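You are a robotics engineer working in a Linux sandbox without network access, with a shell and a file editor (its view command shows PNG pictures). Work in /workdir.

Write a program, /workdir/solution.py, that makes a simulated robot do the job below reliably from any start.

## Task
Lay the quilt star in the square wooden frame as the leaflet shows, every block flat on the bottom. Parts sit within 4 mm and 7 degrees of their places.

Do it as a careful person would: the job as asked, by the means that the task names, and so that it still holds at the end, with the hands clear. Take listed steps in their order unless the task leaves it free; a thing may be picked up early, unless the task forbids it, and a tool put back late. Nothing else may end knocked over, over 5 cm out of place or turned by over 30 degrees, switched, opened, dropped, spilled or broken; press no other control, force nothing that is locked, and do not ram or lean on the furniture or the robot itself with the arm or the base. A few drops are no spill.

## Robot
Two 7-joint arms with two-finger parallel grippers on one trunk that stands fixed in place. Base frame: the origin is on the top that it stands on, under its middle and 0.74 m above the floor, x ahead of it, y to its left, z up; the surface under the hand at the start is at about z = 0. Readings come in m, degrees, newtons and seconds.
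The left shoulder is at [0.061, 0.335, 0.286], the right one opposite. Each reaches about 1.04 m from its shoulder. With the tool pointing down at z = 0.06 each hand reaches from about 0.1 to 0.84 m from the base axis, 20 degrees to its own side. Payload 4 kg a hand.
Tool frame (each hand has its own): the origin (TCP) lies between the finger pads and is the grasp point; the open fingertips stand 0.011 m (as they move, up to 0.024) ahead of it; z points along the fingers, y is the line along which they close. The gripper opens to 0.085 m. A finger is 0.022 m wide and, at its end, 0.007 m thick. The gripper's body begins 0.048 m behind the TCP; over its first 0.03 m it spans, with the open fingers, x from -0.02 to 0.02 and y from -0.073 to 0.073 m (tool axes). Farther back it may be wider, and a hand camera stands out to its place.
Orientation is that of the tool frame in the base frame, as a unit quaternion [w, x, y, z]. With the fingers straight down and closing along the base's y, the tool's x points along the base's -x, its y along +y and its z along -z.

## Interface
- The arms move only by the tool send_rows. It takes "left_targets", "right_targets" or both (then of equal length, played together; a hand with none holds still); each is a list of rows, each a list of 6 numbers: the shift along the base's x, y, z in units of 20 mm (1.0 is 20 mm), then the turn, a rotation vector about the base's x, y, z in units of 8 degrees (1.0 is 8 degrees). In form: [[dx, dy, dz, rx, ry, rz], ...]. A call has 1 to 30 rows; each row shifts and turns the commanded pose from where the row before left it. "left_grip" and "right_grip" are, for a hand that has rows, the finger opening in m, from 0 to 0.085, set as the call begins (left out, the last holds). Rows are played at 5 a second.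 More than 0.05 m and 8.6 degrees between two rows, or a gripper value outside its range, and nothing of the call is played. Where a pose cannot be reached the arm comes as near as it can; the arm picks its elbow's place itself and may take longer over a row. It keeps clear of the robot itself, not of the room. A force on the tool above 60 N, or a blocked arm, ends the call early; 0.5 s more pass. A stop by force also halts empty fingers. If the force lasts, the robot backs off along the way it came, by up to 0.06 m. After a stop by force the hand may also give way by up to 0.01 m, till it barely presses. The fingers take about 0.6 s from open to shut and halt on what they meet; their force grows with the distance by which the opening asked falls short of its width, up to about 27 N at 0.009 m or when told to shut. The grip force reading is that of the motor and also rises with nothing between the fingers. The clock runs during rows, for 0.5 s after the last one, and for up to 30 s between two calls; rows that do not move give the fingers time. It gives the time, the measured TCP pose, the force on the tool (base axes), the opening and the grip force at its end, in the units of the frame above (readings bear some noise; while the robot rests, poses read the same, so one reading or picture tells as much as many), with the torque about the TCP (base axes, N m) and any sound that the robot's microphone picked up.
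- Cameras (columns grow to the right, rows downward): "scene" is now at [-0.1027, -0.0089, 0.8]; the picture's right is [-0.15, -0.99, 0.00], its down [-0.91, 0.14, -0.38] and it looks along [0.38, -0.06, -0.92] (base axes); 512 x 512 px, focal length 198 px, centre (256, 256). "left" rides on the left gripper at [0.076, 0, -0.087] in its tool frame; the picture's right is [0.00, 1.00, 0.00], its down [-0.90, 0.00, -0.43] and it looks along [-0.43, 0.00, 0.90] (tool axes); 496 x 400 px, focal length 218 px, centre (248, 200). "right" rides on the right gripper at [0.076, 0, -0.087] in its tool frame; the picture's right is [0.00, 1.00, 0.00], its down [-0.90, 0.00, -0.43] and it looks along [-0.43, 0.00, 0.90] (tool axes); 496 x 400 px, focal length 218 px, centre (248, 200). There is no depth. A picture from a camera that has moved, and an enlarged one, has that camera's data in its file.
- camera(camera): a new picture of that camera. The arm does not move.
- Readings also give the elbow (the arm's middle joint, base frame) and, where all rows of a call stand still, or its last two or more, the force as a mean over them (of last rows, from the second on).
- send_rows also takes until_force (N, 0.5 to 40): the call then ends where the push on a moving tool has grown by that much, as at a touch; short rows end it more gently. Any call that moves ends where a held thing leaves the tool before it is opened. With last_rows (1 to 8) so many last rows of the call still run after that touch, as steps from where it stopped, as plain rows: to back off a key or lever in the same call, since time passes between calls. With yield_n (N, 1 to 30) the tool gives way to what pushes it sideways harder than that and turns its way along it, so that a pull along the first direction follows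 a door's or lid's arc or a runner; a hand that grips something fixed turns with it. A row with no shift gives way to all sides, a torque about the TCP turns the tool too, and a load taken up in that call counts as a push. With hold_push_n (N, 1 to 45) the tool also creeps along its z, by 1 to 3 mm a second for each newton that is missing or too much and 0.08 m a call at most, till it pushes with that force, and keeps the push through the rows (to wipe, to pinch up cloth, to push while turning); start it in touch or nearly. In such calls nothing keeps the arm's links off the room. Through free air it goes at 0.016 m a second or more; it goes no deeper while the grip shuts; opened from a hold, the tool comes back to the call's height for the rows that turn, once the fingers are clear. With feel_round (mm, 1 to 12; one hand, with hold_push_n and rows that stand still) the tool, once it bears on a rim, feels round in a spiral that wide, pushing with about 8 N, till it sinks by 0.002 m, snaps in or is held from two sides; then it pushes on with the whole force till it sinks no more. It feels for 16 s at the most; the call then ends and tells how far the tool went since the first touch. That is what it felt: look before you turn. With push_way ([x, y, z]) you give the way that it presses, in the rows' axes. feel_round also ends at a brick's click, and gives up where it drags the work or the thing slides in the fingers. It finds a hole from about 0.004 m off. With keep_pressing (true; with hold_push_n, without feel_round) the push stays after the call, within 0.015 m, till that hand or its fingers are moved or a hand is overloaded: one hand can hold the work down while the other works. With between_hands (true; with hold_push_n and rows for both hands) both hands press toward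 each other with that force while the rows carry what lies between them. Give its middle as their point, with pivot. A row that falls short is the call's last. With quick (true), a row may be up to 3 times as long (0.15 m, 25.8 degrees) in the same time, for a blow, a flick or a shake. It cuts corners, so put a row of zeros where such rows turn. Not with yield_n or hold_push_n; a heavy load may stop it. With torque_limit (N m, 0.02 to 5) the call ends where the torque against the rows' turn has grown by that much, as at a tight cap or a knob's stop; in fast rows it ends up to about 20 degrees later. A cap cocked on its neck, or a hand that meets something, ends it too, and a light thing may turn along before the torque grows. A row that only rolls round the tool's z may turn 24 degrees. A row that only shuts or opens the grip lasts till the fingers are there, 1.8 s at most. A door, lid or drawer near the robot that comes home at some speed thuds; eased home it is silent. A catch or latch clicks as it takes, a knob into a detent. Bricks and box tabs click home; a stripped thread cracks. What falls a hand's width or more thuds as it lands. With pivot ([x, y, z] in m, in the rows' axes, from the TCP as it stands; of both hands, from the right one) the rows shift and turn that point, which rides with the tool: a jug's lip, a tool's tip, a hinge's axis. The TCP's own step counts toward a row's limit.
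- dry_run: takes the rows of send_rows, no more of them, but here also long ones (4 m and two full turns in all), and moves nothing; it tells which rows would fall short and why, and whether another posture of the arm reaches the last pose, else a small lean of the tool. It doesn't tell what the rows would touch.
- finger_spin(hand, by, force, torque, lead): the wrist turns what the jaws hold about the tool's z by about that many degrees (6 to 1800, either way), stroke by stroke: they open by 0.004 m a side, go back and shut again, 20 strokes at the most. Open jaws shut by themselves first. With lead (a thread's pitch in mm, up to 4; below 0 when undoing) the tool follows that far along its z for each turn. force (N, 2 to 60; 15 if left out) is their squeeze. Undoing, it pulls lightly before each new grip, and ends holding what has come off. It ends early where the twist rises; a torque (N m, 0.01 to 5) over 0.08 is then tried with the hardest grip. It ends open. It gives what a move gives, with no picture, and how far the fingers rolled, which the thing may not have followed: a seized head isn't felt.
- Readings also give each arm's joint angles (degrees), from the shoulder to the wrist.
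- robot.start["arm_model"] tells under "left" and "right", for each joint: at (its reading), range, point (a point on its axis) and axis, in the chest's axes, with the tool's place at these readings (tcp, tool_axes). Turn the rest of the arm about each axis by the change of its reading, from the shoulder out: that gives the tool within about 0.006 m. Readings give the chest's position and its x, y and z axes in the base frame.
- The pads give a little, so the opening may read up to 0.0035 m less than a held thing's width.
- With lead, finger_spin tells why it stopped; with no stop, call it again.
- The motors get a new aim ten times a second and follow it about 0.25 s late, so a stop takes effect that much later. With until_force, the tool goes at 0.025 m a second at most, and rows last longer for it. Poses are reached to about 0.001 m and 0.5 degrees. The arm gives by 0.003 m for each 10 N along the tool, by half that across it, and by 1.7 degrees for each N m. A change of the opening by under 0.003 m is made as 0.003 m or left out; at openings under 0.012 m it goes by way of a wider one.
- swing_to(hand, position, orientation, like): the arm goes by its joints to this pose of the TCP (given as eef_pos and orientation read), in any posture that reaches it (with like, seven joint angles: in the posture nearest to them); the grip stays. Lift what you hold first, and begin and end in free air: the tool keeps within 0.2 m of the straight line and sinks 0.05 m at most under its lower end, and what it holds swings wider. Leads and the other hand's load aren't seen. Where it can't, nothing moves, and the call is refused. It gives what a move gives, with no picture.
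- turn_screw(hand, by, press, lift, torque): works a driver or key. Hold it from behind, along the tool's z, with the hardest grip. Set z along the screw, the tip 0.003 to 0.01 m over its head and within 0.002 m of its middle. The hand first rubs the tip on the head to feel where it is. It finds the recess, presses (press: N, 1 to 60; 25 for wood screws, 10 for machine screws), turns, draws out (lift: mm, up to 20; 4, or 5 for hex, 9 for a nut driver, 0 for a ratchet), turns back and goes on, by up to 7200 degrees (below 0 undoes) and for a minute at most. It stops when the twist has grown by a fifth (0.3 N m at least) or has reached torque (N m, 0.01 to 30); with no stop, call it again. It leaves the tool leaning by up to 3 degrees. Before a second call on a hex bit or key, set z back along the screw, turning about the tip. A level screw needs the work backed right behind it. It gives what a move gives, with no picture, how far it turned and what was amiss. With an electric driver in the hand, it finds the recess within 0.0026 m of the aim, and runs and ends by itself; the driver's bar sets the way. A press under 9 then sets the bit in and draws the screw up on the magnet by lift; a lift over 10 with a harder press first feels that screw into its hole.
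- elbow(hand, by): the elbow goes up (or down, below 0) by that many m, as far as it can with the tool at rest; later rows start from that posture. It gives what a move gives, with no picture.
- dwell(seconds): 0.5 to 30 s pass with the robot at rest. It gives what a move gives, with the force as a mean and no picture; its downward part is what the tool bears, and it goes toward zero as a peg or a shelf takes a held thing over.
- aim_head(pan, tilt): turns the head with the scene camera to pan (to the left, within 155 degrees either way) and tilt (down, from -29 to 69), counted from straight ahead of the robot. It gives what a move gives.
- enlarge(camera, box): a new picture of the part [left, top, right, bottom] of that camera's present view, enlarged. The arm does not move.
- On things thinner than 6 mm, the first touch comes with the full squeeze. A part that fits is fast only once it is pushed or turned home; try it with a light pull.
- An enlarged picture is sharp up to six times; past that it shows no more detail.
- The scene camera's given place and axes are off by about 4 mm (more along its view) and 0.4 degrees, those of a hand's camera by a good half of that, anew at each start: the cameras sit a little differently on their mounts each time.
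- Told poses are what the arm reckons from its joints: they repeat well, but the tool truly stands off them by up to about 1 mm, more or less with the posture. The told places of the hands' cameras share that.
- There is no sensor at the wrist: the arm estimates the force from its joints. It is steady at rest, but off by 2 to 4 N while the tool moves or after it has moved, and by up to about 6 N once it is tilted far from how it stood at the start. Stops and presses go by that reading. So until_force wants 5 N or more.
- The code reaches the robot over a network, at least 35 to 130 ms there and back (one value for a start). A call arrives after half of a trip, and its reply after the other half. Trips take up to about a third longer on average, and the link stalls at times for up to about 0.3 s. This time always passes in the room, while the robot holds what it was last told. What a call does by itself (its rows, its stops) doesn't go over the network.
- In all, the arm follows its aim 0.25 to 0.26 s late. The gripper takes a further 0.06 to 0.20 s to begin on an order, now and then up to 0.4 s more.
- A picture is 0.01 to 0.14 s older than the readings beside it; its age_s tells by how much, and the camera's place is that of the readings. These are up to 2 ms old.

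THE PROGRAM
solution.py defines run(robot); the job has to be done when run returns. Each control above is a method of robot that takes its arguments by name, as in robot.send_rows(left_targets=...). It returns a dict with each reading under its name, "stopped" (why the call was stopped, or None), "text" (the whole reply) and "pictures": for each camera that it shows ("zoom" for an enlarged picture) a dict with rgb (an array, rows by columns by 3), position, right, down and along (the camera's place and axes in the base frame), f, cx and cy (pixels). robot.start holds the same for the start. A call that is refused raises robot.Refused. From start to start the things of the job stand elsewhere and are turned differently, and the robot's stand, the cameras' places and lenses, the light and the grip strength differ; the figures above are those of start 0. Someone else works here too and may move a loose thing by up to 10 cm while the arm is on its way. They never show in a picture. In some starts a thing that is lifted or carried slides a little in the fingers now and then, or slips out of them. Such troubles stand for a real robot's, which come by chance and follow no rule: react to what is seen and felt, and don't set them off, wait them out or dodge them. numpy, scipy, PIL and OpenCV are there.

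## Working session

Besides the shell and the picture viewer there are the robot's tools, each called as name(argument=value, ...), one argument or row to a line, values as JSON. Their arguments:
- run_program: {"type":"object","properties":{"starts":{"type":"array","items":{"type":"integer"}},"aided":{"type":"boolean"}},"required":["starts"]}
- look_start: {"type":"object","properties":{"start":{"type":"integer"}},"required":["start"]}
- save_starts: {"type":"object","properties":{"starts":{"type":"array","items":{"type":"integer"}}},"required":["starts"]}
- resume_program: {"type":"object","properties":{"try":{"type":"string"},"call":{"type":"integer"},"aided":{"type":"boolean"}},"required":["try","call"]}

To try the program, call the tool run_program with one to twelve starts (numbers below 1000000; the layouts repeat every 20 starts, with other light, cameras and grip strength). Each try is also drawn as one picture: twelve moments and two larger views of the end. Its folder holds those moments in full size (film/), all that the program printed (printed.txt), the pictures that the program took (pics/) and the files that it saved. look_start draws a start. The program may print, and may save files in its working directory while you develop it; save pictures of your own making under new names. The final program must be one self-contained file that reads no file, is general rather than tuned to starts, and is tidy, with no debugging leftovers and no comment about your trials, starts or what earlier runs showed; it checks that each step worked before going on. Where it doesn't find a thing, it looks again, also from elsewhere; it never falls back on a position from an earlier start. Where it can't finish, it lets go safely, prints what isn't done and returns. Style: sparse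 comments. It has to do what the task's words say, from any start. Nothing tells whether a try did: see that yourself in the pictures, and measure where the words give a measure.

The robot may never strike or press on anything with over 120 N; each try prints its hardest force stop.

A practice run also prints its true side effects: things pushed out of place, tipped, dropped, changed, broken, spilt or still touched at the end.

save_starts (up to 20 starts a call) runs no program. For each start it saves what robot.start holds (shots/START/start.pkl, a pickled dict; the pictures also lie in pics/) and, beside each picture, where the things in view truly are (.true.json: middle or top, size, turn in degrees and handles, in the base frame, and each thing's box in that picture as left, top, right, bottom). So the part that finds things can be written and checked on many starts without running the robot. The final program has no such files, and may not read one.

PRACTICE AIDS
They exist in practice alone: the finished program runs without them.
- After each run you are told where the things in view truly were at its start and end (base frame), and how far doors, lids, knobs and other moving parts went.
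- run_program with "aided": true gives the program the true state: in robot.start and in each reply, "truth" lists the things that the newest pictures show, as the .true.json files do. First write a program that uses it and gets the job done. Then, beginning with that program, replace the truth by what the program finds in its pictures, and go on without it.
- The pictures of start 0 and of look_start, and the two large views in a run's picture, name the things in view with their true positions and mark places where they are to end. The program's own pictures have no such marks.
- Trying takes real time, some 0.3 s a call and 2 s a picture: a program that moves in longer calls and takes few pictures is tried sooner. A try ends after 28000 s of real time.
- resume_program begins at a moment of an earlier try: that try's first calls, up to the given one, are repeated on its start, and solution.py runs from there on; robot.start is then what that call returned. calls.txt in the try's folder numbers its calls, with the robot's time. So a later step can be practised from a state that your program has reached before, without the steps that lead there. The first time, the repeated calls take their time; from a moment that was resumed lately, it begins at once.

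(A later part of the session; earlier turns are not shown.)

View /tmp/m.png

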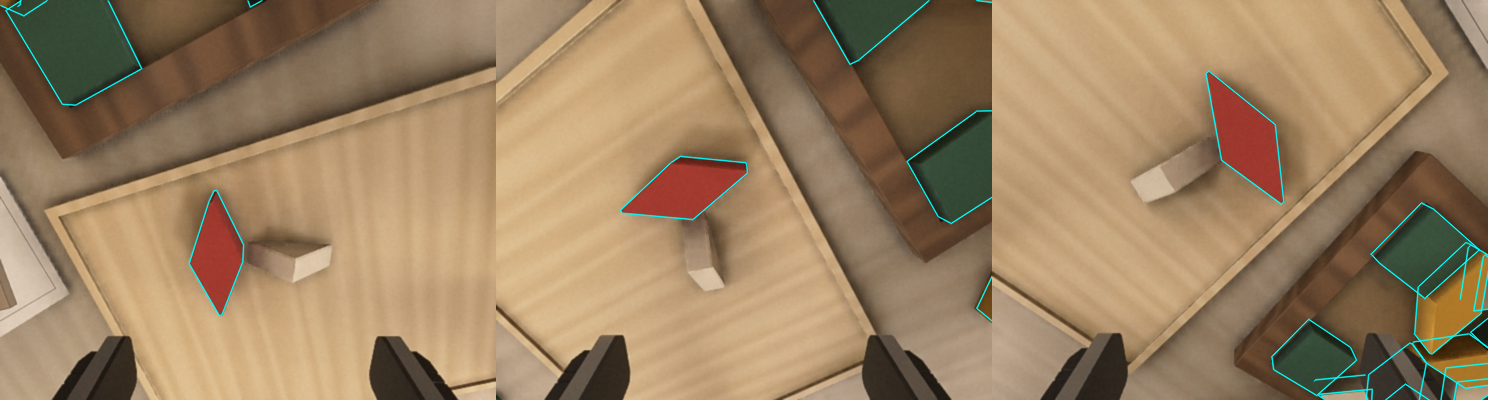

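```bash
cd /workdir && wc -l src/*.py && cat src/a_geometry.py src/b_vision.py
```

```text
  292 src/a_geometry.py
  424 src/b_vision.py
  251 src/c_arm.py
  652 src/d_job.py
 1619 total
"""Lays the quilt star of the leaflet in the wooden frame."""
import itertools
from collections import namedtuple

import cv2
import numpy as np
from scipy import ndimage
from scipy.optimize import linear_sum_assignment
from scipy.spatial import ConvexHull
from scipy.spatial.transform import Rotation

MM = 0.001
UP = np.array([0.0, 0.0, 1.0])

# ---------------------------------------------------------------- the parts

SIDE = 45 * MM
CHAMFER = 0.7 * MM
FRAME_HALF, OPENING_HALF = 100 * MM, 78.8 * MM
FRAME_FLOOR, FRAME_RIM, TRAY_FLOOR = 14 * MM, 22 * MM, 6 * MM
ORDER = ("square", "triangle", "yellow", "red")
HEIGHT = {"square": 17 * MM, "triangle": 17 * MM, "yellow": 25 * MM, "red": 33 * MM, "frame": FRAME_RIM}
SYMMETRY = {"square": 90, "triangle": 360, "yellow": 180, "red": 180, "frame": 90}

_DIAMOND = [(39.3, -0.95), (39.3, 0.95), (0, 17.22), (-39.3, 0.95), (-39.3, -0.95), (0, -17.22)]
_SQUARE = [(1, -1), (1, 1), (-1, 1), (-1, -1)]
OUTLINE = {
    "square": np.array(_SQUARE) * SIDE / 2,
    "triangle": np.array([(29.9, -15.91), (29.9, -14.0), (0, 15.91), (-29.9, -14.0), (-29.9, -15.91)]) * MM,
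    "yellow": np.array(_DIAMOND) * MM,
    "red": np.array(_DIAMOND) * MM,
    "frame": np.array(_SQUARE) * FRAME_HALF,
}


def turn(degrees, axis=UP):
    return Rotation.from_rotvec(np.radians(degrees) * np.asarray(axis, float)).as_matrix()


def wrap(degrees, period=360):
    return (degrees + period / 2) % period - period / 2


def heading(degrees):
    return np.array([np.cos(np.radians(degrees)), np.sin(np.radians(degrees)), 0.0])


def bearing(vector):
    return np.degrees(np.arctan2(vector[1], vector[0]))


def spacing(a, b):
    return np.hypot(a[0] - b[0], a[1] - b[1])


def unit(vector):
    return vector / max(np.linalg.norm(vector), 1e-9)


def at_height(point, z):
    return np.array([point[0], point[1], z])


def outward_normals(outline):
    edges = np.roll(outline, -1, 0) - outline
    return np.stack([edges[:, 1], -edges[:, 0]], 1) / np.linalg.norm(edges, axis=1)[:, None]


def inset(outline, by):
    after = outward_normals(outline)
    before = np.roll(after, 1, 0)
    return outline - by * (after + before) / (1 + (after * before).sum(1))[:, None]


def ring(outline, z):
    return np.column_stack([outline, np.full(len(outline), z)])


class Shape:
    """A convex body about its own middle."""

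    def __init__(self, corners):
        self.corners = np.asarray(corners, float)
        self.planes = np.unique(ConvexHull(self.corners).equations.round(6), axis=0)
        self.radius = np.linalg.norm(self.corners, axis=1).max()

    @classmethod
    def prism(cls, outline, height, chamfer):
        top, cap = height / 2, inset(outline, chamfer)
        return cls(np.vstack([ring(cap, top), ring(outline, top - chamfer),
                              ring(outline, chamfer - top), ring(cap, -top)]))

    @classmethod
    def box(cls, xs, ys, zs):
        return cls(list(itertools.product(xs, ys, zs)))


SHAPE = {kind: Shape.prism(OUTLINE[kind], HEIGHT[kind], 0.0 if kind == "frame" else CHAMFER) for kind in OUTLINE}
WALL = Shape.box((OPENING_HALF, FRAME_HALF), (-FRAME_HALF, FRAME_HALF), (-FRAME_RIM / 2, FRAME_RIM / 2))


class Body:
    """A shape at a pose."""

    def __init__(self, kind, pos, rot, shape=None):
        self.kind, self.shape = kind, shape or SHAPE[kind]
        self.pos, self.rot = np.array(pos, float), np.array(rot, float)
        self.examined = False

    @classmethod
    def standing(cls, kind, place, rot, floor):
        return cls(kind, at_height(place, floor - (SHAPE[kind].corners @ rot[2]).min()), rot)

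    @classmethod
    def flat(cls, kind, place, yaw, floor):
        return cls.standing(kind, place, turn(yaw), floor)

    @property
    def yaw(self):
        return bearing(self.rot[:, 0])

    @property
    def tilt(self):
        return np.degrees(np.arccos(min(1.0, abs(self.rot[2, 2]))))

    @property
    def corners(self):
        return self.world(self.shape.corners)

    @property
    def top(self):
        return self.corners[:, 2].max()

    @property
    def foot(self):
        return self.corners[:, 2].min()

    def world(self, points):
        return np.asarray(points) @ self.rot.T + self.pos

    def local(self, points):
        return (np.asarray(points) - self.pos) @ self.rot

    def moved(self, shift, rotvec=(0, 0, 0)):
        return Body(self.kind, self.pos + shift, Rotation.from_rotvec(rotvec).as_matrix() @ self.rot, self.shape)

    def into(self, pos, rot):
        """This body as seen from the axes (pos, rot)."""
        return Body(self.kind, rot.T @ (self.pos - pos), rot.T @ self.rot, self.shape)

    def out_of(self, pos, rot):
        return Body(self.kind, rot @ self.pos + pos, rot @ self.rot, self.shape)

    def distance(self, points):
        """A lower bound of each point's distance from the body, below zero inside it."""
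        planes = self.shape.planes
        return (self.local(points) @ planes[:, :3].T + planes[:, 3]).max(-1)

    def hides(self, eye, points, margin):
        planes = self.shape.planes
        start = planes[:, :3] @ self.local(eye) + planes[:, 3] - margin
        rate = self.local(points) @ planes[:, :3].T + planes[:, 3] - margin - start
        with np.errstate(divide="ignore", invalid="ignore"):
            crossing = -start / rate
        enters = np.where(rate < 0, crossing, 0).max(1).clip(0)
        leaves = np.where(rate >= 0, crossing, 1).min(1).clip(None, 1)
        return enters < leaves


def like(frame, other):
    """The frame with its quarters counted as in another sight of it."""
    return Body("frame", frame.pos, turn(other.yaw + wrap(frame.yaw - other.yaw, 90)))


def walls(frame):
    return [Body("wall", frame.pos, frame.rot @ turn(angle), WALL) for angle in (0, 90, 180, 270)]


def gaps(body, other, shifts):
    """The gap between two flat bodies as seen from above, for each shift of the first."""
    mine, theirs = (b.corners[:, :2] for b in (body, other))
    mine, theirs = (points[ConvexHull(points).vertices] for points in (mine, theirs))
    normals = np.vstack([outward_normals(mine), -outward_normals(theirs)])
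    return ((theirs @ normals.T).min(0) - (mine @ normals.T).max(0) - shifts[:, :2] @ normals.T).max(1)


def seat(kind, quarter):
    """A block's place in the frame's axes. Corners and sides lie at the walls, which leaves the star its play."""
    wall = OPENING_HALF - 0.1 * MM
    star = SIDE * np.cos(np.radians(22.5))
    place, yaw = {
        "square": (np.full(2, wall - SIDE / 2), 0),
        "triangle": ((wall - OUTLINE["triangle"][2, 1], 0), 90),
        "yellow": ((star + 1.7 * MM) * heading(22.5), 22.5),
        "red": ((star + 1.1 * MM) * heading(67.5), 67.5),
    }[kind]
    return Body.flat(kind, place, yaw, FRAME_FLOOR - FRAME_RIM / 2).out_of(np.zeros(3), turn(90 * quarter))


# ---------------------------------------------------------------- the hand

CAMERA = np.array([0.076, 0.0, -0.087])
MOST_SLANT = 56
DEPTH = {"square": 6.5 * MM, "triangle": 6.5 * MM, "yellow": 6 * MM, "red": 6 * MM}
FACINGS = {"square": (0, 90, 180, 270), "triangle": (0, 180),
           "yellow": (22.5, -22.5, 157.5, 202.5), "red": (22.5, -22.5, 157.5, 202.5)}
BY_CORNERS = {"square": (45, 135, 225, 315), "triangle": (45, 90, 135, 225, 270, 315),
              "yellow": (0, 180), "red": (0, 180)}


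def tool(facing, lean=0.0):
    """Fingers down with the camera toward `facing`; a lean points the fingers that way."""
    return turn(facing) @ np.diag([1.0, -1.0, -1.0]) @ turn(lean, (0, 1, 0))


def facing_of(rot):
    return bearing(rot[:, 1]) + 90


def slant_of(rot):
    """The fingers' angle from straight down."""
    return np.degrees(np.arccos(np.clip(-rot[2, 2], -1, 1)))


def tool_for(held, target):
    """The tool's pose that brings a held block to a target."""
    rot = target.rot @ held.rot.T
    return target.pos - rot @ held.pos, rot


def fingertip(gap):
    """How far the fingertips stand ahead of the TCP."""
    return np.interp(gap, (0, 0.0205, 0.0323, 0.0454, 0.0605, 0.0704, 0.085),
                     (0.024, 0.0243, 0.0236, 0.0218, 0.019, 0.0163, 0.0111))


def hand_parts(pos, rot, gap):
    """Convex bodies that cover the gripper."""
    tip, half = fingertip(gap), gap / 2

    def slab(width, *section):
        return Shape([(x, y, z) for x in (-width, width) for y, z in section])

    pad = Shape.box((-0.012, 0.012), (half, half + 0.008), (tip - 0.04, tip))
    knuckle = slab(0.015, (half + 0.004, tip - 0.016), (half + 0.014, tip - 0.018),
                   (half + 0.026, tip - 0.045), (half + 0.004, tip - 0.045))
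    link = slab(0.02, (half, tip - 0.038), (half + 0.024, tip - 0.038), (0.045 + 0.7 * half, -0.065), (0.005, -0.07))
    palm = Shape.box((-0.035, 0.035), (-0.04, 0.04), (-0.16, -0.06))
    return [Body("hand", pos, rot @ turn(angle), shape)
            for shape in (pad, knuckle, link) for angle in (0, 180)] + [Body("hand", pos, rot, palm)]


def finger_points(gap):
    """Points on the outside of both fingers, in the tool's axes."""
    section = np.array([(0, 0), (7, 0), (7, 10), (13, 18), (19, 30), (26, 45), (33, 65), (40, 90)]) * MM
    return np.array([(x, side * (gap / 2 + out), fingertip(gap) - back)
                     for x in np.linspace(-0.011, 0.011, 5) for side in (-1, 1) for out, back in section])


def side_hold(kind, facing, lean):
    """A block in the tool's axes, held near its top by two sides or corners."""
    along, across = (OUTLINE[kind] @ turn(facing)[:2, :2]).T
    contacts = [along[np.abs(across - end) < 0.3 * MM] for end in (across.min(), across.max())]
    pinch = (max(contact.min() for contact in contacts) + min(contact.max() for contact in contacts)) / 2
    slant = np.sin(np.radians(lean))
    depth = min(DEPTH[kind] + 10 * MM * abs(slant), HEIGHT[kind] - 3.5 * MM - 11 * MM * abs(slant))
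    tip = turn(facing) @ (pinch - np.clip(pinch, -4 * MM, 4 * MM) + 11 * MM * slant,
                          (across.min() + across.max()) / 2, HEIGHT[kind] / 2 - depth)
    rot = tool(facing, lean)
    return Body(kind, np.zeros(3), np.eye(3)).into(tip - fingertip(np.ptp(across)) * rot[:, 2], rot)


def face_hold(block, sign, lean):
    """A block that stands on edge, in the tool's axes, held near its highest part by both faces."""
    across = sign * block.rot[:, 2]
    down = unit(across[2] * across - UP)
    rot = np.column_stack([np.cross(across, down), across, down]) @ turn(lean, (0, 1, 0))
    corners = block.into(block.pos, rot).corners
    depth = corners[:, 2].min() + 9 * MM
    middle = corners[corners[:, 2] < depth, 0].mean()
    return block.into(block.pos + rot @ (middle, 0, depth - fingertip(HEIGHT[block.kind])), rot)


def ways_down(held):
    """Turns in which a held block can be let go: flat, or leaning so far that it falls flat."""
    turns = []
    for flat in (np.eye(3), turn(180, (0, 1, 0))):
        rot = flat @ held.rot.T
        raised = turn(max(0, slant_of(rot) - MOST_SLANT), unit(np.cross(UP, rot[:, 2])))
        if slant_of(rot) < 110 and (raised @ rot @ CAMERA)[2] > 0.035:
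            turns.append(raised @ flat)
    return turns


# ---------------------------------------------------------------- seeing

def colour_score(kind, rgb):
    """Grows with how much a colour is like that of the kind."""
    red, green, blue = np.moveaxis(np.log(rgb + 6.0), -1, 0)
    warm, gold = red - green, green - blue
    if kind == "square":
        return -warm
    if kind == "yellow":
        return gold
    if kind == "red":
        return warm - 0.5 * gold
    if kind == "triangle":
        return 0.5 * green - np.abs(warm) - np.abs(gold)
    return warm - green


class View:
    """A picture, its camera, and the parts of the hand that stand in its way."""

    def __init__(self, picture, screens=()):
        self.rgb = cv2.GaussianBlur(np.asarray(picture["rgb"], np.float32), (0, 0), 0.6)
        self.eye = np.array(picture["position"], float)
        left, _, right = np.linalg.svd(np.array([picture["right"], picture["down"], picture["along"]], float).T)
        self.axes = left @ right
        self.focal = float(picture["f"])
        self.centre = np.array([picture["cx"], picture["cy"]], float)
        self.size = np.array(self.rgb.shape[1::-1])
        self.screens = list(screens)

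    def correct(self, error):
        """Applies a shift and a small turn of the camera, both in its own axes."""
        self.eye = self.eye + self.axes @ error[:3]
        self.axes = self.axes @ Rotation.from_rotvec(error[3:]).as_matrix()
        return self

    def project(self, points):
        seen = (np.asarray(points) - self.eye) @ self.axes
        return self.centre + self.focal * seen[..., :2] / np.maximum(seen[..., 2:], 1e-3)

    def unproject(self, pixel, z):
        ray = self.axes @ np.append((np.asarray(pixel) - self.centre) / self.focal, 1.0)
        return self.eye + ray * (z - self.eye[2]) / min(ray[2], -1e-3)

    def scale(self, points):
        """Pixels to the metre."""
        return self.focal / np.maximum((np.asarray(points) - self.eye) @ self.axes[:, 2], 1e-3)

    def box(self, point, radius):
        half = np.minimum(radius * self.scale(point) * self.size / self.size[1], self.size / 2)
        middle = np.clip(self.project(point), half, self.size - half)
        return [int(round(edge)) for edge in (*(middle - half), *(middle + half))]

    def sample(self, pixels):
        grid = (np.asarray(pixels) - 0.5).astype(np.float32)
        return cv2.remap(self.rgb, grid[..., 0], grid[..., 1], cv2.INTER_CUBIC,
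                         borderMode=cv2.BORDER_REPLICATE).clip(0, 255)

    def shows(self, points, others=(), margin=0.0):
        pixels = self.project(points)
        clear = ((pixels > 4) & (pixels < self.size - 4)).all(1)
        for body in self.screens:
            clear &= ~body.hides(self.eye, points, 0.0)
        for body in others:
            clear &= ~body.hides(self.eye, points, margin)
        return clear


def sides(corners):
    return zip(corners, np.roll(corners, -1, 0))


def outer_edges(body, view):
    hull = cv2.convexHull(view.project(body.corners).astype(np.float32), clockwise=False, returnPoints=False)
    return [(a, b, np.inf) for a, b in sides(body.shape.corners[hull.ravel()])]


def rim_edges(body, view):
    eye = body.local(view.eye)[:2]
    edges = []
    for half, sense in ((OPENING_HALF, 1), (FRAME_HALF, -1)):
        for a, b in sides(ring(np.array(_SQUARE) * half, FRAME_RIM / 2)[::sense]):
            wall_shows = sense * (eye @ (a + b)[:2] / 2 - half ** 2) < 0
            edges.append((a, b, 3.0 if wall_shows else np.inf))
    return edges


def triangle_edges(body, view):
    near = np.sign(body.local(view.eye)[2]) * (HEIGHT["triangle"] - CHAMFER) / 2
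    edges = []
    for a, b in sides(ring(inset(OUTLINE["triangle"], CHAMFER / 3), near)[::-1 if near > 0 else 1]):
< truncated lines 392-441 >
...lear], room[clear], world[clear]
        found, offsets = np.zeros(0, bool), np.zeros(0)
        pixels = view.project(world)
        if self.tried:
            span = np.clip(np.minimum(reach * view.scale(world), room), 2.0, 40.0)
            found, offsets = self._search(body.kind, pixels, normals, span, np.isfinite(room))
        self.points, self.normals = points[found], normals[found]
        self.pixels = (pixels + offsets[:, None] * normals)[found]

    def _search(self, kind, pixels, normals, span, either_way):
        half = int(2 * span.max()) + 8
        steps = np.arange(-half, half + 1) / 2
        colours = self.view.sample(pixels[:, None] + steps[None, :, None] * normals[:, None])
        score = colour_score(kind, colours)
        drop = np.zeros_like(score)
        drop[:, 3:-3] = score[:, :-6] - score[:, 6:]
        drop[either_way] = np.abs(drop[either_way])
        nearness = np.where(np.abs(steps) <= span[:, None], 1 - 0.5 * (steps / span[:, None]) ** 2, 0)
        best = (np.minimum(drop, 0.3 + 0.2 * drop) * nearness).argmax(1).clip(8, len(steps) - 9)
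        rows = np.arange(len(best))[:, None]
        window = colours[rows, best[:, None] + np.arange(-6, 7)]
        contrast = window[:, 2] - window[:, -3]
        slope = np.einsum("ijk,ik->ij", window[:, :-2] - window[:, 2:], contrast)
        peak = 2 + slope[:, 2:-2].argmax(1)
        before, at, after = (slope[rows[:, 0], peak + k] for k in (-1, 0, 1))
        vertex = (0.5 * (before - after) / np.minimum(before - 2 * at + after, -1e-6)).clip(-0.5, 0.5)
        strong = drop[rows[:, 0], best] > (0.04 if kind == "triangle" else 0.12)
        return strong, steps[best] + (peak - 5 + vertex) / 2

    def misfit(self, body):
        """In metres, across the outline."""
        world = body.world(self.points)
        return ((self.view.project(world) - self.pixels) * self.normals).sum(1) / self.view.scale(world)


def least_squares(residuals, start, spread, noise):
    """Robust Gauss-Newton; `spread` tells how far from zero each unknown may plausibly lie."""
    spread = np.asarray(spread, float)
    free = np.flatnonzero(spread)
    x = np.array(start, float)
    for _ in range(4):
        r = residuals(x) / noise
        slopes = np.stack([(residuals(x + 1e-5 * np.eye(len(x))[k]) / noise - r) / 1e-5 for k in free], 1)
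        weighted = slopes.T / (1 + r ** 2) / 4
        stiffness = spread[free] ** -2.0
        x[free] -= np.linalg.solve(weighted @ slopes + np.diag(stiffness), weighted @ r + stiffness * x[free])
    return x


LYING = (0.02, 0.02, 0, 0, 0, 0.5)
LYING_AT_ANY_HEIGHT = (0.02, 0.02, 0.02, 0, 0, 0.5)
ANY_POSE = (0.02, 0.02, 0.02, 0.3, 0.3, 0.5)


def fit(body, views, spread=LYING, reach=4 * MM, others=(), axes=np.eye(3)):
    """Moves a body onto its outline. Returns it, the share of the outline that agrees, and the share in view."""
    def posed(x):
        return body.moved(axes @ x[:3], axes @ x[3:])

    x = np.zeros(6)
    grain = max(1 / view.scale(body.pos) for view in views)
    for share in (1, 0.6, 0.3, 0.2):
        edges = [Edges(posed(x), view, max(share * reach, 1.2 * MM), others) for view in views]
        in_view = np.mean(sorted(e.share_in_view for e in edges)[-2:])
        if sum(len(e.points) for e in edges) < 8:
            return body, 0.0, in_view
        noise = max(0.25 * MM, 0.3 * grain, 0.25 * share * reach)
        x = least_squares(lambda y: np.concatenate([e.misfit(posed(y)) for e in edges]), x, spread, noise)
    tolerance = max(0.7 * MM, 0.8 * grain)
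    agreeing = sum((np.abs(e.misfit(posed(x))) < tolerance).sum() for e in edges)
    return posed(x), agreeing / sum(e.tried for e in edges), in_view


def fit_lying(body, views, others):
    """Like `fit`, from several starts, for a flat body whose place and height are roughly known."""
    results = []
    for distance, angles in ((0, [0]), (4 * MM, range(0, 360, 90)), (8 * MM, range(0, 360, 45))):
        for angle in angles:
            level = fit(body.moved(distance * heading(angle)), views, LYING, 6 * MM, others)[0]
            results.append(fit(level, views, LYING_AT_ANY_HEIGHT, 2 * MM, others))
        if max(agreement for _, agreement, _ in results) > 0.97:
            break
    return max(results, key=lambda result: result[1] - 10 * abs(result[0].foot - body.foot))


def fit_rim(frame, view, spread, reach, others=()):
    """Like `fit`, for the inner and outer edges of the frame's top."""
    rim, agreement, in_view = fit(Body("rim", frame.pos, frame.rot, frame.shape), [view], spread, reach, others)
    return Body("frame", rim.pos, rim.rot), agreement, in_view


def calibrate(views):
    """The error of a hand camera's mount from several views of the frame, and the frame itself."""
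    seen = [(body, view) for view in views for body, _ in detect("frame", view, 0.0)[:1]]
    if len(seen) < 2 or max(spacing(body.pos, seen[0][0].pos) for body, _ in seen) > 20 * MM:
        return None, None
    frame = Body.flat("frame", np.mean([body.pos for body, _ in seen], axis=0), seen[0][0].yaw, 0.0)
    edges = [Edges(fit(like(body, frame), [view], LYING_AT_ANY_HEIGHT, 3 * MM)[0], view, 1.5 * MM)
             for body, view in seen]
    told = [(e.view.eye, e.view.axes) for e in edges]

    def residuals(x):
        parts = []
        for e, (eye, axes), wobble in zip(edges, told, x[9:].reshape(-1, 6)):
            e.view.eye, e.view.axes = eye, axes
            e.view.correct(x[:6] + wobble)
            parts.append(e.misfit(frame.moved([x[6], x[7], 0], [0, 0, x[8]])))
        return np.concatenate(parts)

    spread = [3 * MM] * 3 + [0.004] * 3 + [0.02, 0.02, 0.1] + ([0.3 * MM] * 3 + [0.0005] * 3) * len(edges)
    x = np.zeros(len(spread))
    for noise in (5 * MM, 1 * MM, 0.3 * MM):
        x = least_squares(residuals, x, spread, noise)
    return x[:6], frame.moved([x[6], x[7], 0], [0, 0, x[8]])


def colour_masks(kind, view):
    """Guesses at which pixels are of the kind."""
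    logs = np.log(cv2.GaussianBlur(view.rgb, (0, 0), 0.7) + 6.0)
    warm, gold = logs[..., 0] - logs[..., 1], logs[..., 1] - logs[..., 2]
    if kind == "square":
        return [warm < -0.16]
    if kind == "yellow":
        return [(gold > 0.58) & (warm < 0.55) & (warm > 0.1)]
    if kind == "red":
        return [(warm > 0.6) & (gold < 0.45)]
    if kind == "frame":
        return [(logs[..., 1] < level) & (warm > 0.12) & (warm < 0.55) & (gold > 0.05) & (gold < 0.5)
                for level in np.arange(4.2, 5.0, 0.08)]
    pale = (np.abs(warm) < 0.25) & (np.abs(gold) < 0.3)
    return [pale & (logs[..., 2] > level) for level in np.arange(4.6, 5.5, 0.06)]


def fill(shape, pixels):
    hull = cv2.convexHull(np.round(np.clip(pixels, -1000, 1000) * 16).astype(np.int32))
    return cv2.fillConvexPoly(np.zeros(shape, np.uint8), hull, 1, shift=4)


def best_match(blob, origin, view, rest, corners):
    """The yaw and place at which the given corners of a resting body cover a blob best."""
    rows, columns = np.nonzero(blob)
    middle = origin + np.array([columns.mean(), rows.mean()]) + 0.5
    place = view.unproject(middle, rest.pos[2])
    span = rest.shape.radius * view.scale(place)
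    shrink = min(1.0, 20 / span)
    half = int(1.4 * span * shrink) + 3
    small = cv2.resize(blob.astype(np.float32), None, fx=shrink, fy=shrink, interpolation=cv2.INTER_AREA)
    small = cv2.copyMakeBorder(small, half, half, half, half, cv2.BORDER_CONSTANT, value=0)
    best = (-1.0, None)
    for yaw in np.arange(0, SYMMETRY[rest.kind] if rest.tilt < 1 else 360, 7.5):
        body = Body(rest.kind, place, turn(yaw) @ rest.rot)
        stamp = fill((2 * half + 1,) * 2, (view.project(body.world(corners)) - middle) * shrink + half)
        rim = cv2.dilate(stamp, np.ones((5, 5), np.uint8)) - stamp
        template = stamp / max(stamp.sum(), 1) - 0.4 * rim / max(rim.sum(), 1)
        _, score, _, at = cv2.minMaxLoc(cv2.matchTemplate(small, template.astype(np.float32), cv2.TM_CCORR))
        if score > best[0]:
            pixel = origin + (np.array(at) + 0.5) / shrink
            best = (score, Body(rest.kind, view.unproject(pixel, rest.pos[2]), body.rot))
    return best


def blobs(kind, view, z, wanted):
    """Patches of the kind's colour and about its size, as (mask, origin, pixels of one such thing)."""
    single = kind in ("triangle", "frame")
    seen = []
    for mask in colour_masks(kind, view):
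        mask = cv2.morphologyEx(mask.astype(np.uint8), cv2.MORPH_OPEN, np.ones((3, 3), np.uint8))
        _, labels, stats, middles = cv2.connectedComponentsWithStats(mask)
        for label in 1 + np.flatnonzero(stats[1:, 4] > 30):
            place = view.unproject(middles[label] + 0.5, z)
            if spacing(place, view.eye) > 1.5 * view.eye[2] + 0.1 or not wanted(place):
                continue
            left, top, width, height = stats[label, :4]
            blob = labels[top:top + height, left:left + width] == label
            if kind == "frame":
                blob = fill(blob.shape, np.argwhere(blob)[:, ::-1]) > 0
            pixels = view.project(Body(kind, place, np.eye(3)).corners).astype(np.float32)
            area = max(cv2.contourArea(cv2.convexHull(pixels)), 1)
            size = blob.sum() / area
            if 0.35 < size < (1.5 if single else 5) and not any(
                    spacing(place, p) < 4 * MM and abs(size - s) < 0.12 for p, s in seen):
                seen.append((place, size))
                yield blob, np.array([left, top]), area


def distinct(found):
    kept = []
    for body, agreement in sorted(found, key=lambda item: -item[1]):
        if all(spacing(body.pos, other.pos) > 22 * MM for other, _ in kept):
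            kept.append((body, agreement))
    return kept


def detect(kind, view, floor=TRAY_FLOOR / 2, wanted=lambda place: True, others=()):
    """All things of a kind that lie flat in a view, as (body, share of its edges found), the surest first."""
    rest = Body.flat(kind, (0, 0), 0, floor)
    stamps = [rest.shape.corners]
    if kind == "triangle":
        stamps.append(ring(OUTLINE[kind], HEIGHT[kind] / 2))
    found = []
    for (blob, origin, area), corners in itertools.product(blobs(kind, view, rest.pos[2], wanted), stamps):
        for _ in range(1 if kind in ("triangle", "frame") else 4):
            if blob.sum() < 0.35 * area:
                break
            score, body = best_match(blob, origin, view, rest, corners)
            if score < 0.45:
                break
            spread = (0.02, 0.02, 0.003, 0, 0, 0.5)
            body, agreement, in_view = fit(body, [view], spread, 0.15 * body.shape.radius, others)
            if kind == "frame":
                body, agreement, in_view = max((body, agreement, in_view), fit_rim(body, view, spread, 4 * MM, others),
                                               key=lambda result: result[1] * result[2])
            if agreement > 0.6 and agreement * in_view > (0.56 if kind == "frame" else 0.45):
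                found.append((body, agreement * in_view))
            stamp = fill(blob.shape, view.project(body.corners) - origin)
            blob = blob & (cv2.dilate(stamp, np.ones((3, 3), np.uint8)) == 0)
    return distinct(found)


def refit_on_edge(body, views, others):
    """The best fit of a block that stands about where `body` does, on any of its sides."""
    kind, plane = body.kind, bearing(body.rot[:, 2]) + 90
    long_sides = np.linalg.norm(np.roll(OUTLINE[kind], -1, 0) - OUTLINE[kind], axis=1) > 10 * MM
    results = []
    for normal, floor, slide in itertools.product(outward_normals(OUTLINE[kind])[long_sides],
                                                  (TRAY_FLOOR / 2, FRAME_FLOOR), np.arange(-2, 3) * 7 * MM):
        rot = turn(plane) @ turn(90, (1, 0, 0)) @ turn(-90 - bearing(normal))
        start = Body.standing(kind, body.pos + slide * heading(plane), rot, floor)
        results.append(fit(start, views, (0.02, 0.02, 0.003, 0, 0, 0.5), 6 * MM, others))
    return fit(max(results, key=lambda result: result[1] * result[2])[0], views, ANY_POSE, 2 * MM, others)


def locate(kind, views, wanted, others):
    """Like `detect`, for unknown blocks that may lean on something or stand on edge."""
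    turns = [np.eye(3)] + [turn(tilt, heading(FACINGS[kind][0] + angle))
                           for tilt in (25, 55, 90) for angle in range(0, SYMMETRY[kind], 45)]
    rests = [Body.standing(kind, (0, 0), rot, TRAY_FLOOR) for rot in turns]
    twins = [other for other in others if other.kind == kind]
    results = []

    def new(body):
        return wanted(body.pos) and all(np.linalg.norm(body.pos - twin.pos) > 14 * MM for twin in twins)

    def keep(body, agreement, in_view):
        borne = body.foot < FRAME_FLOOR + 5 * MM or any(other.distance(body.pos) < body.shape.radius for other in others)
        if new(body) and borne and body.foot > -6 * MM:
            flip = turn(180 * (body.rot[2, 2] < 0), (0, 1, 0))
            results.append((Body(kind, body.pos, body.rot @ flip), agreement * in_view))

    for view in views:
        guesses = [best_match(blob, origin, view, rest, rest.shape.corners)
                   for blob, origin, _ in blobs(kind, view, rests[0].pos[2], wanted) for rest in rests]
        guesses.sort(key=lambda guess: -guess[0])
        guesses = [body for score, body in guesses if score > 0.4 and new(body)][:5]
        for guess in guesses + [body for body, _ in detect(kind, view, wanted=wanted, others=others) if new(body)]:
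            guess = fit(guess, [view], (0.02, 0.02, 0.001, 0.2, 0.2, 0.5), 5 * MM, others)[0]
            for lift in (-4, 4, 12, 20, 28, 36):
                place = view.unproject(view.project(guess.pos), guess.pos[2] + lift * MM)
                keep(*fit(Body(kind, place, guess.rot), views, ANY_POSE, 5 * MM, others))
        if any(sureness > 0.9 for _, sureness in results):
            return distinct(results)
    for body, _ in distinct(results)[:3]:
        if body.tilt > 45:
            keep(*refit_on_edge(body, views, others))
    return distinct(results)


def bare_spots(views):
    """Places on the table or in a tray, as rows of x, y and the radius of plain wood around them."""
    cell = 2 * MM
    xs, ys = np.arange(0.05, 0.56, cell), np.arange(-0.6, 0.6, cell)
    grid = np.stack([*np.meshgrid(xs, ys, indexing="ij"), np.full((len(xs), len(ys)), TRAY_FLOOR / 2)], -1)
    plain = np.zeros(grid.shape[:2], bool)
    for view in views:
        pixels = view.project(grid)
        logs = cv2.GaussianBlur(np.log(view.sample(pixels) + 6), (0, 0), 0.8)
        warm, gold = logs[..., 0] - logs[..., 1], logs[..., 1] - logs[..., 2]
        plain |= (((pixels > 4) & (pixels < view.size - 4)).all(-1) & (np.hypot(*np.gradient(logs[..., 2])) < 0.05)
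                  & (warm > 0.02) & (warm < 0.35) & (gold > 0.04) & (gold < 0.5))
    radius = ndimage.distance_transform_edt(np.pad(plain, 1))[1:-1, 1:-1] * cell
    spots = np.dstack([grid[..., :2], radius])[::6, ::6].reshape(-1, 3)
    return spots[spots[:, 2] > 25 * MM]
```

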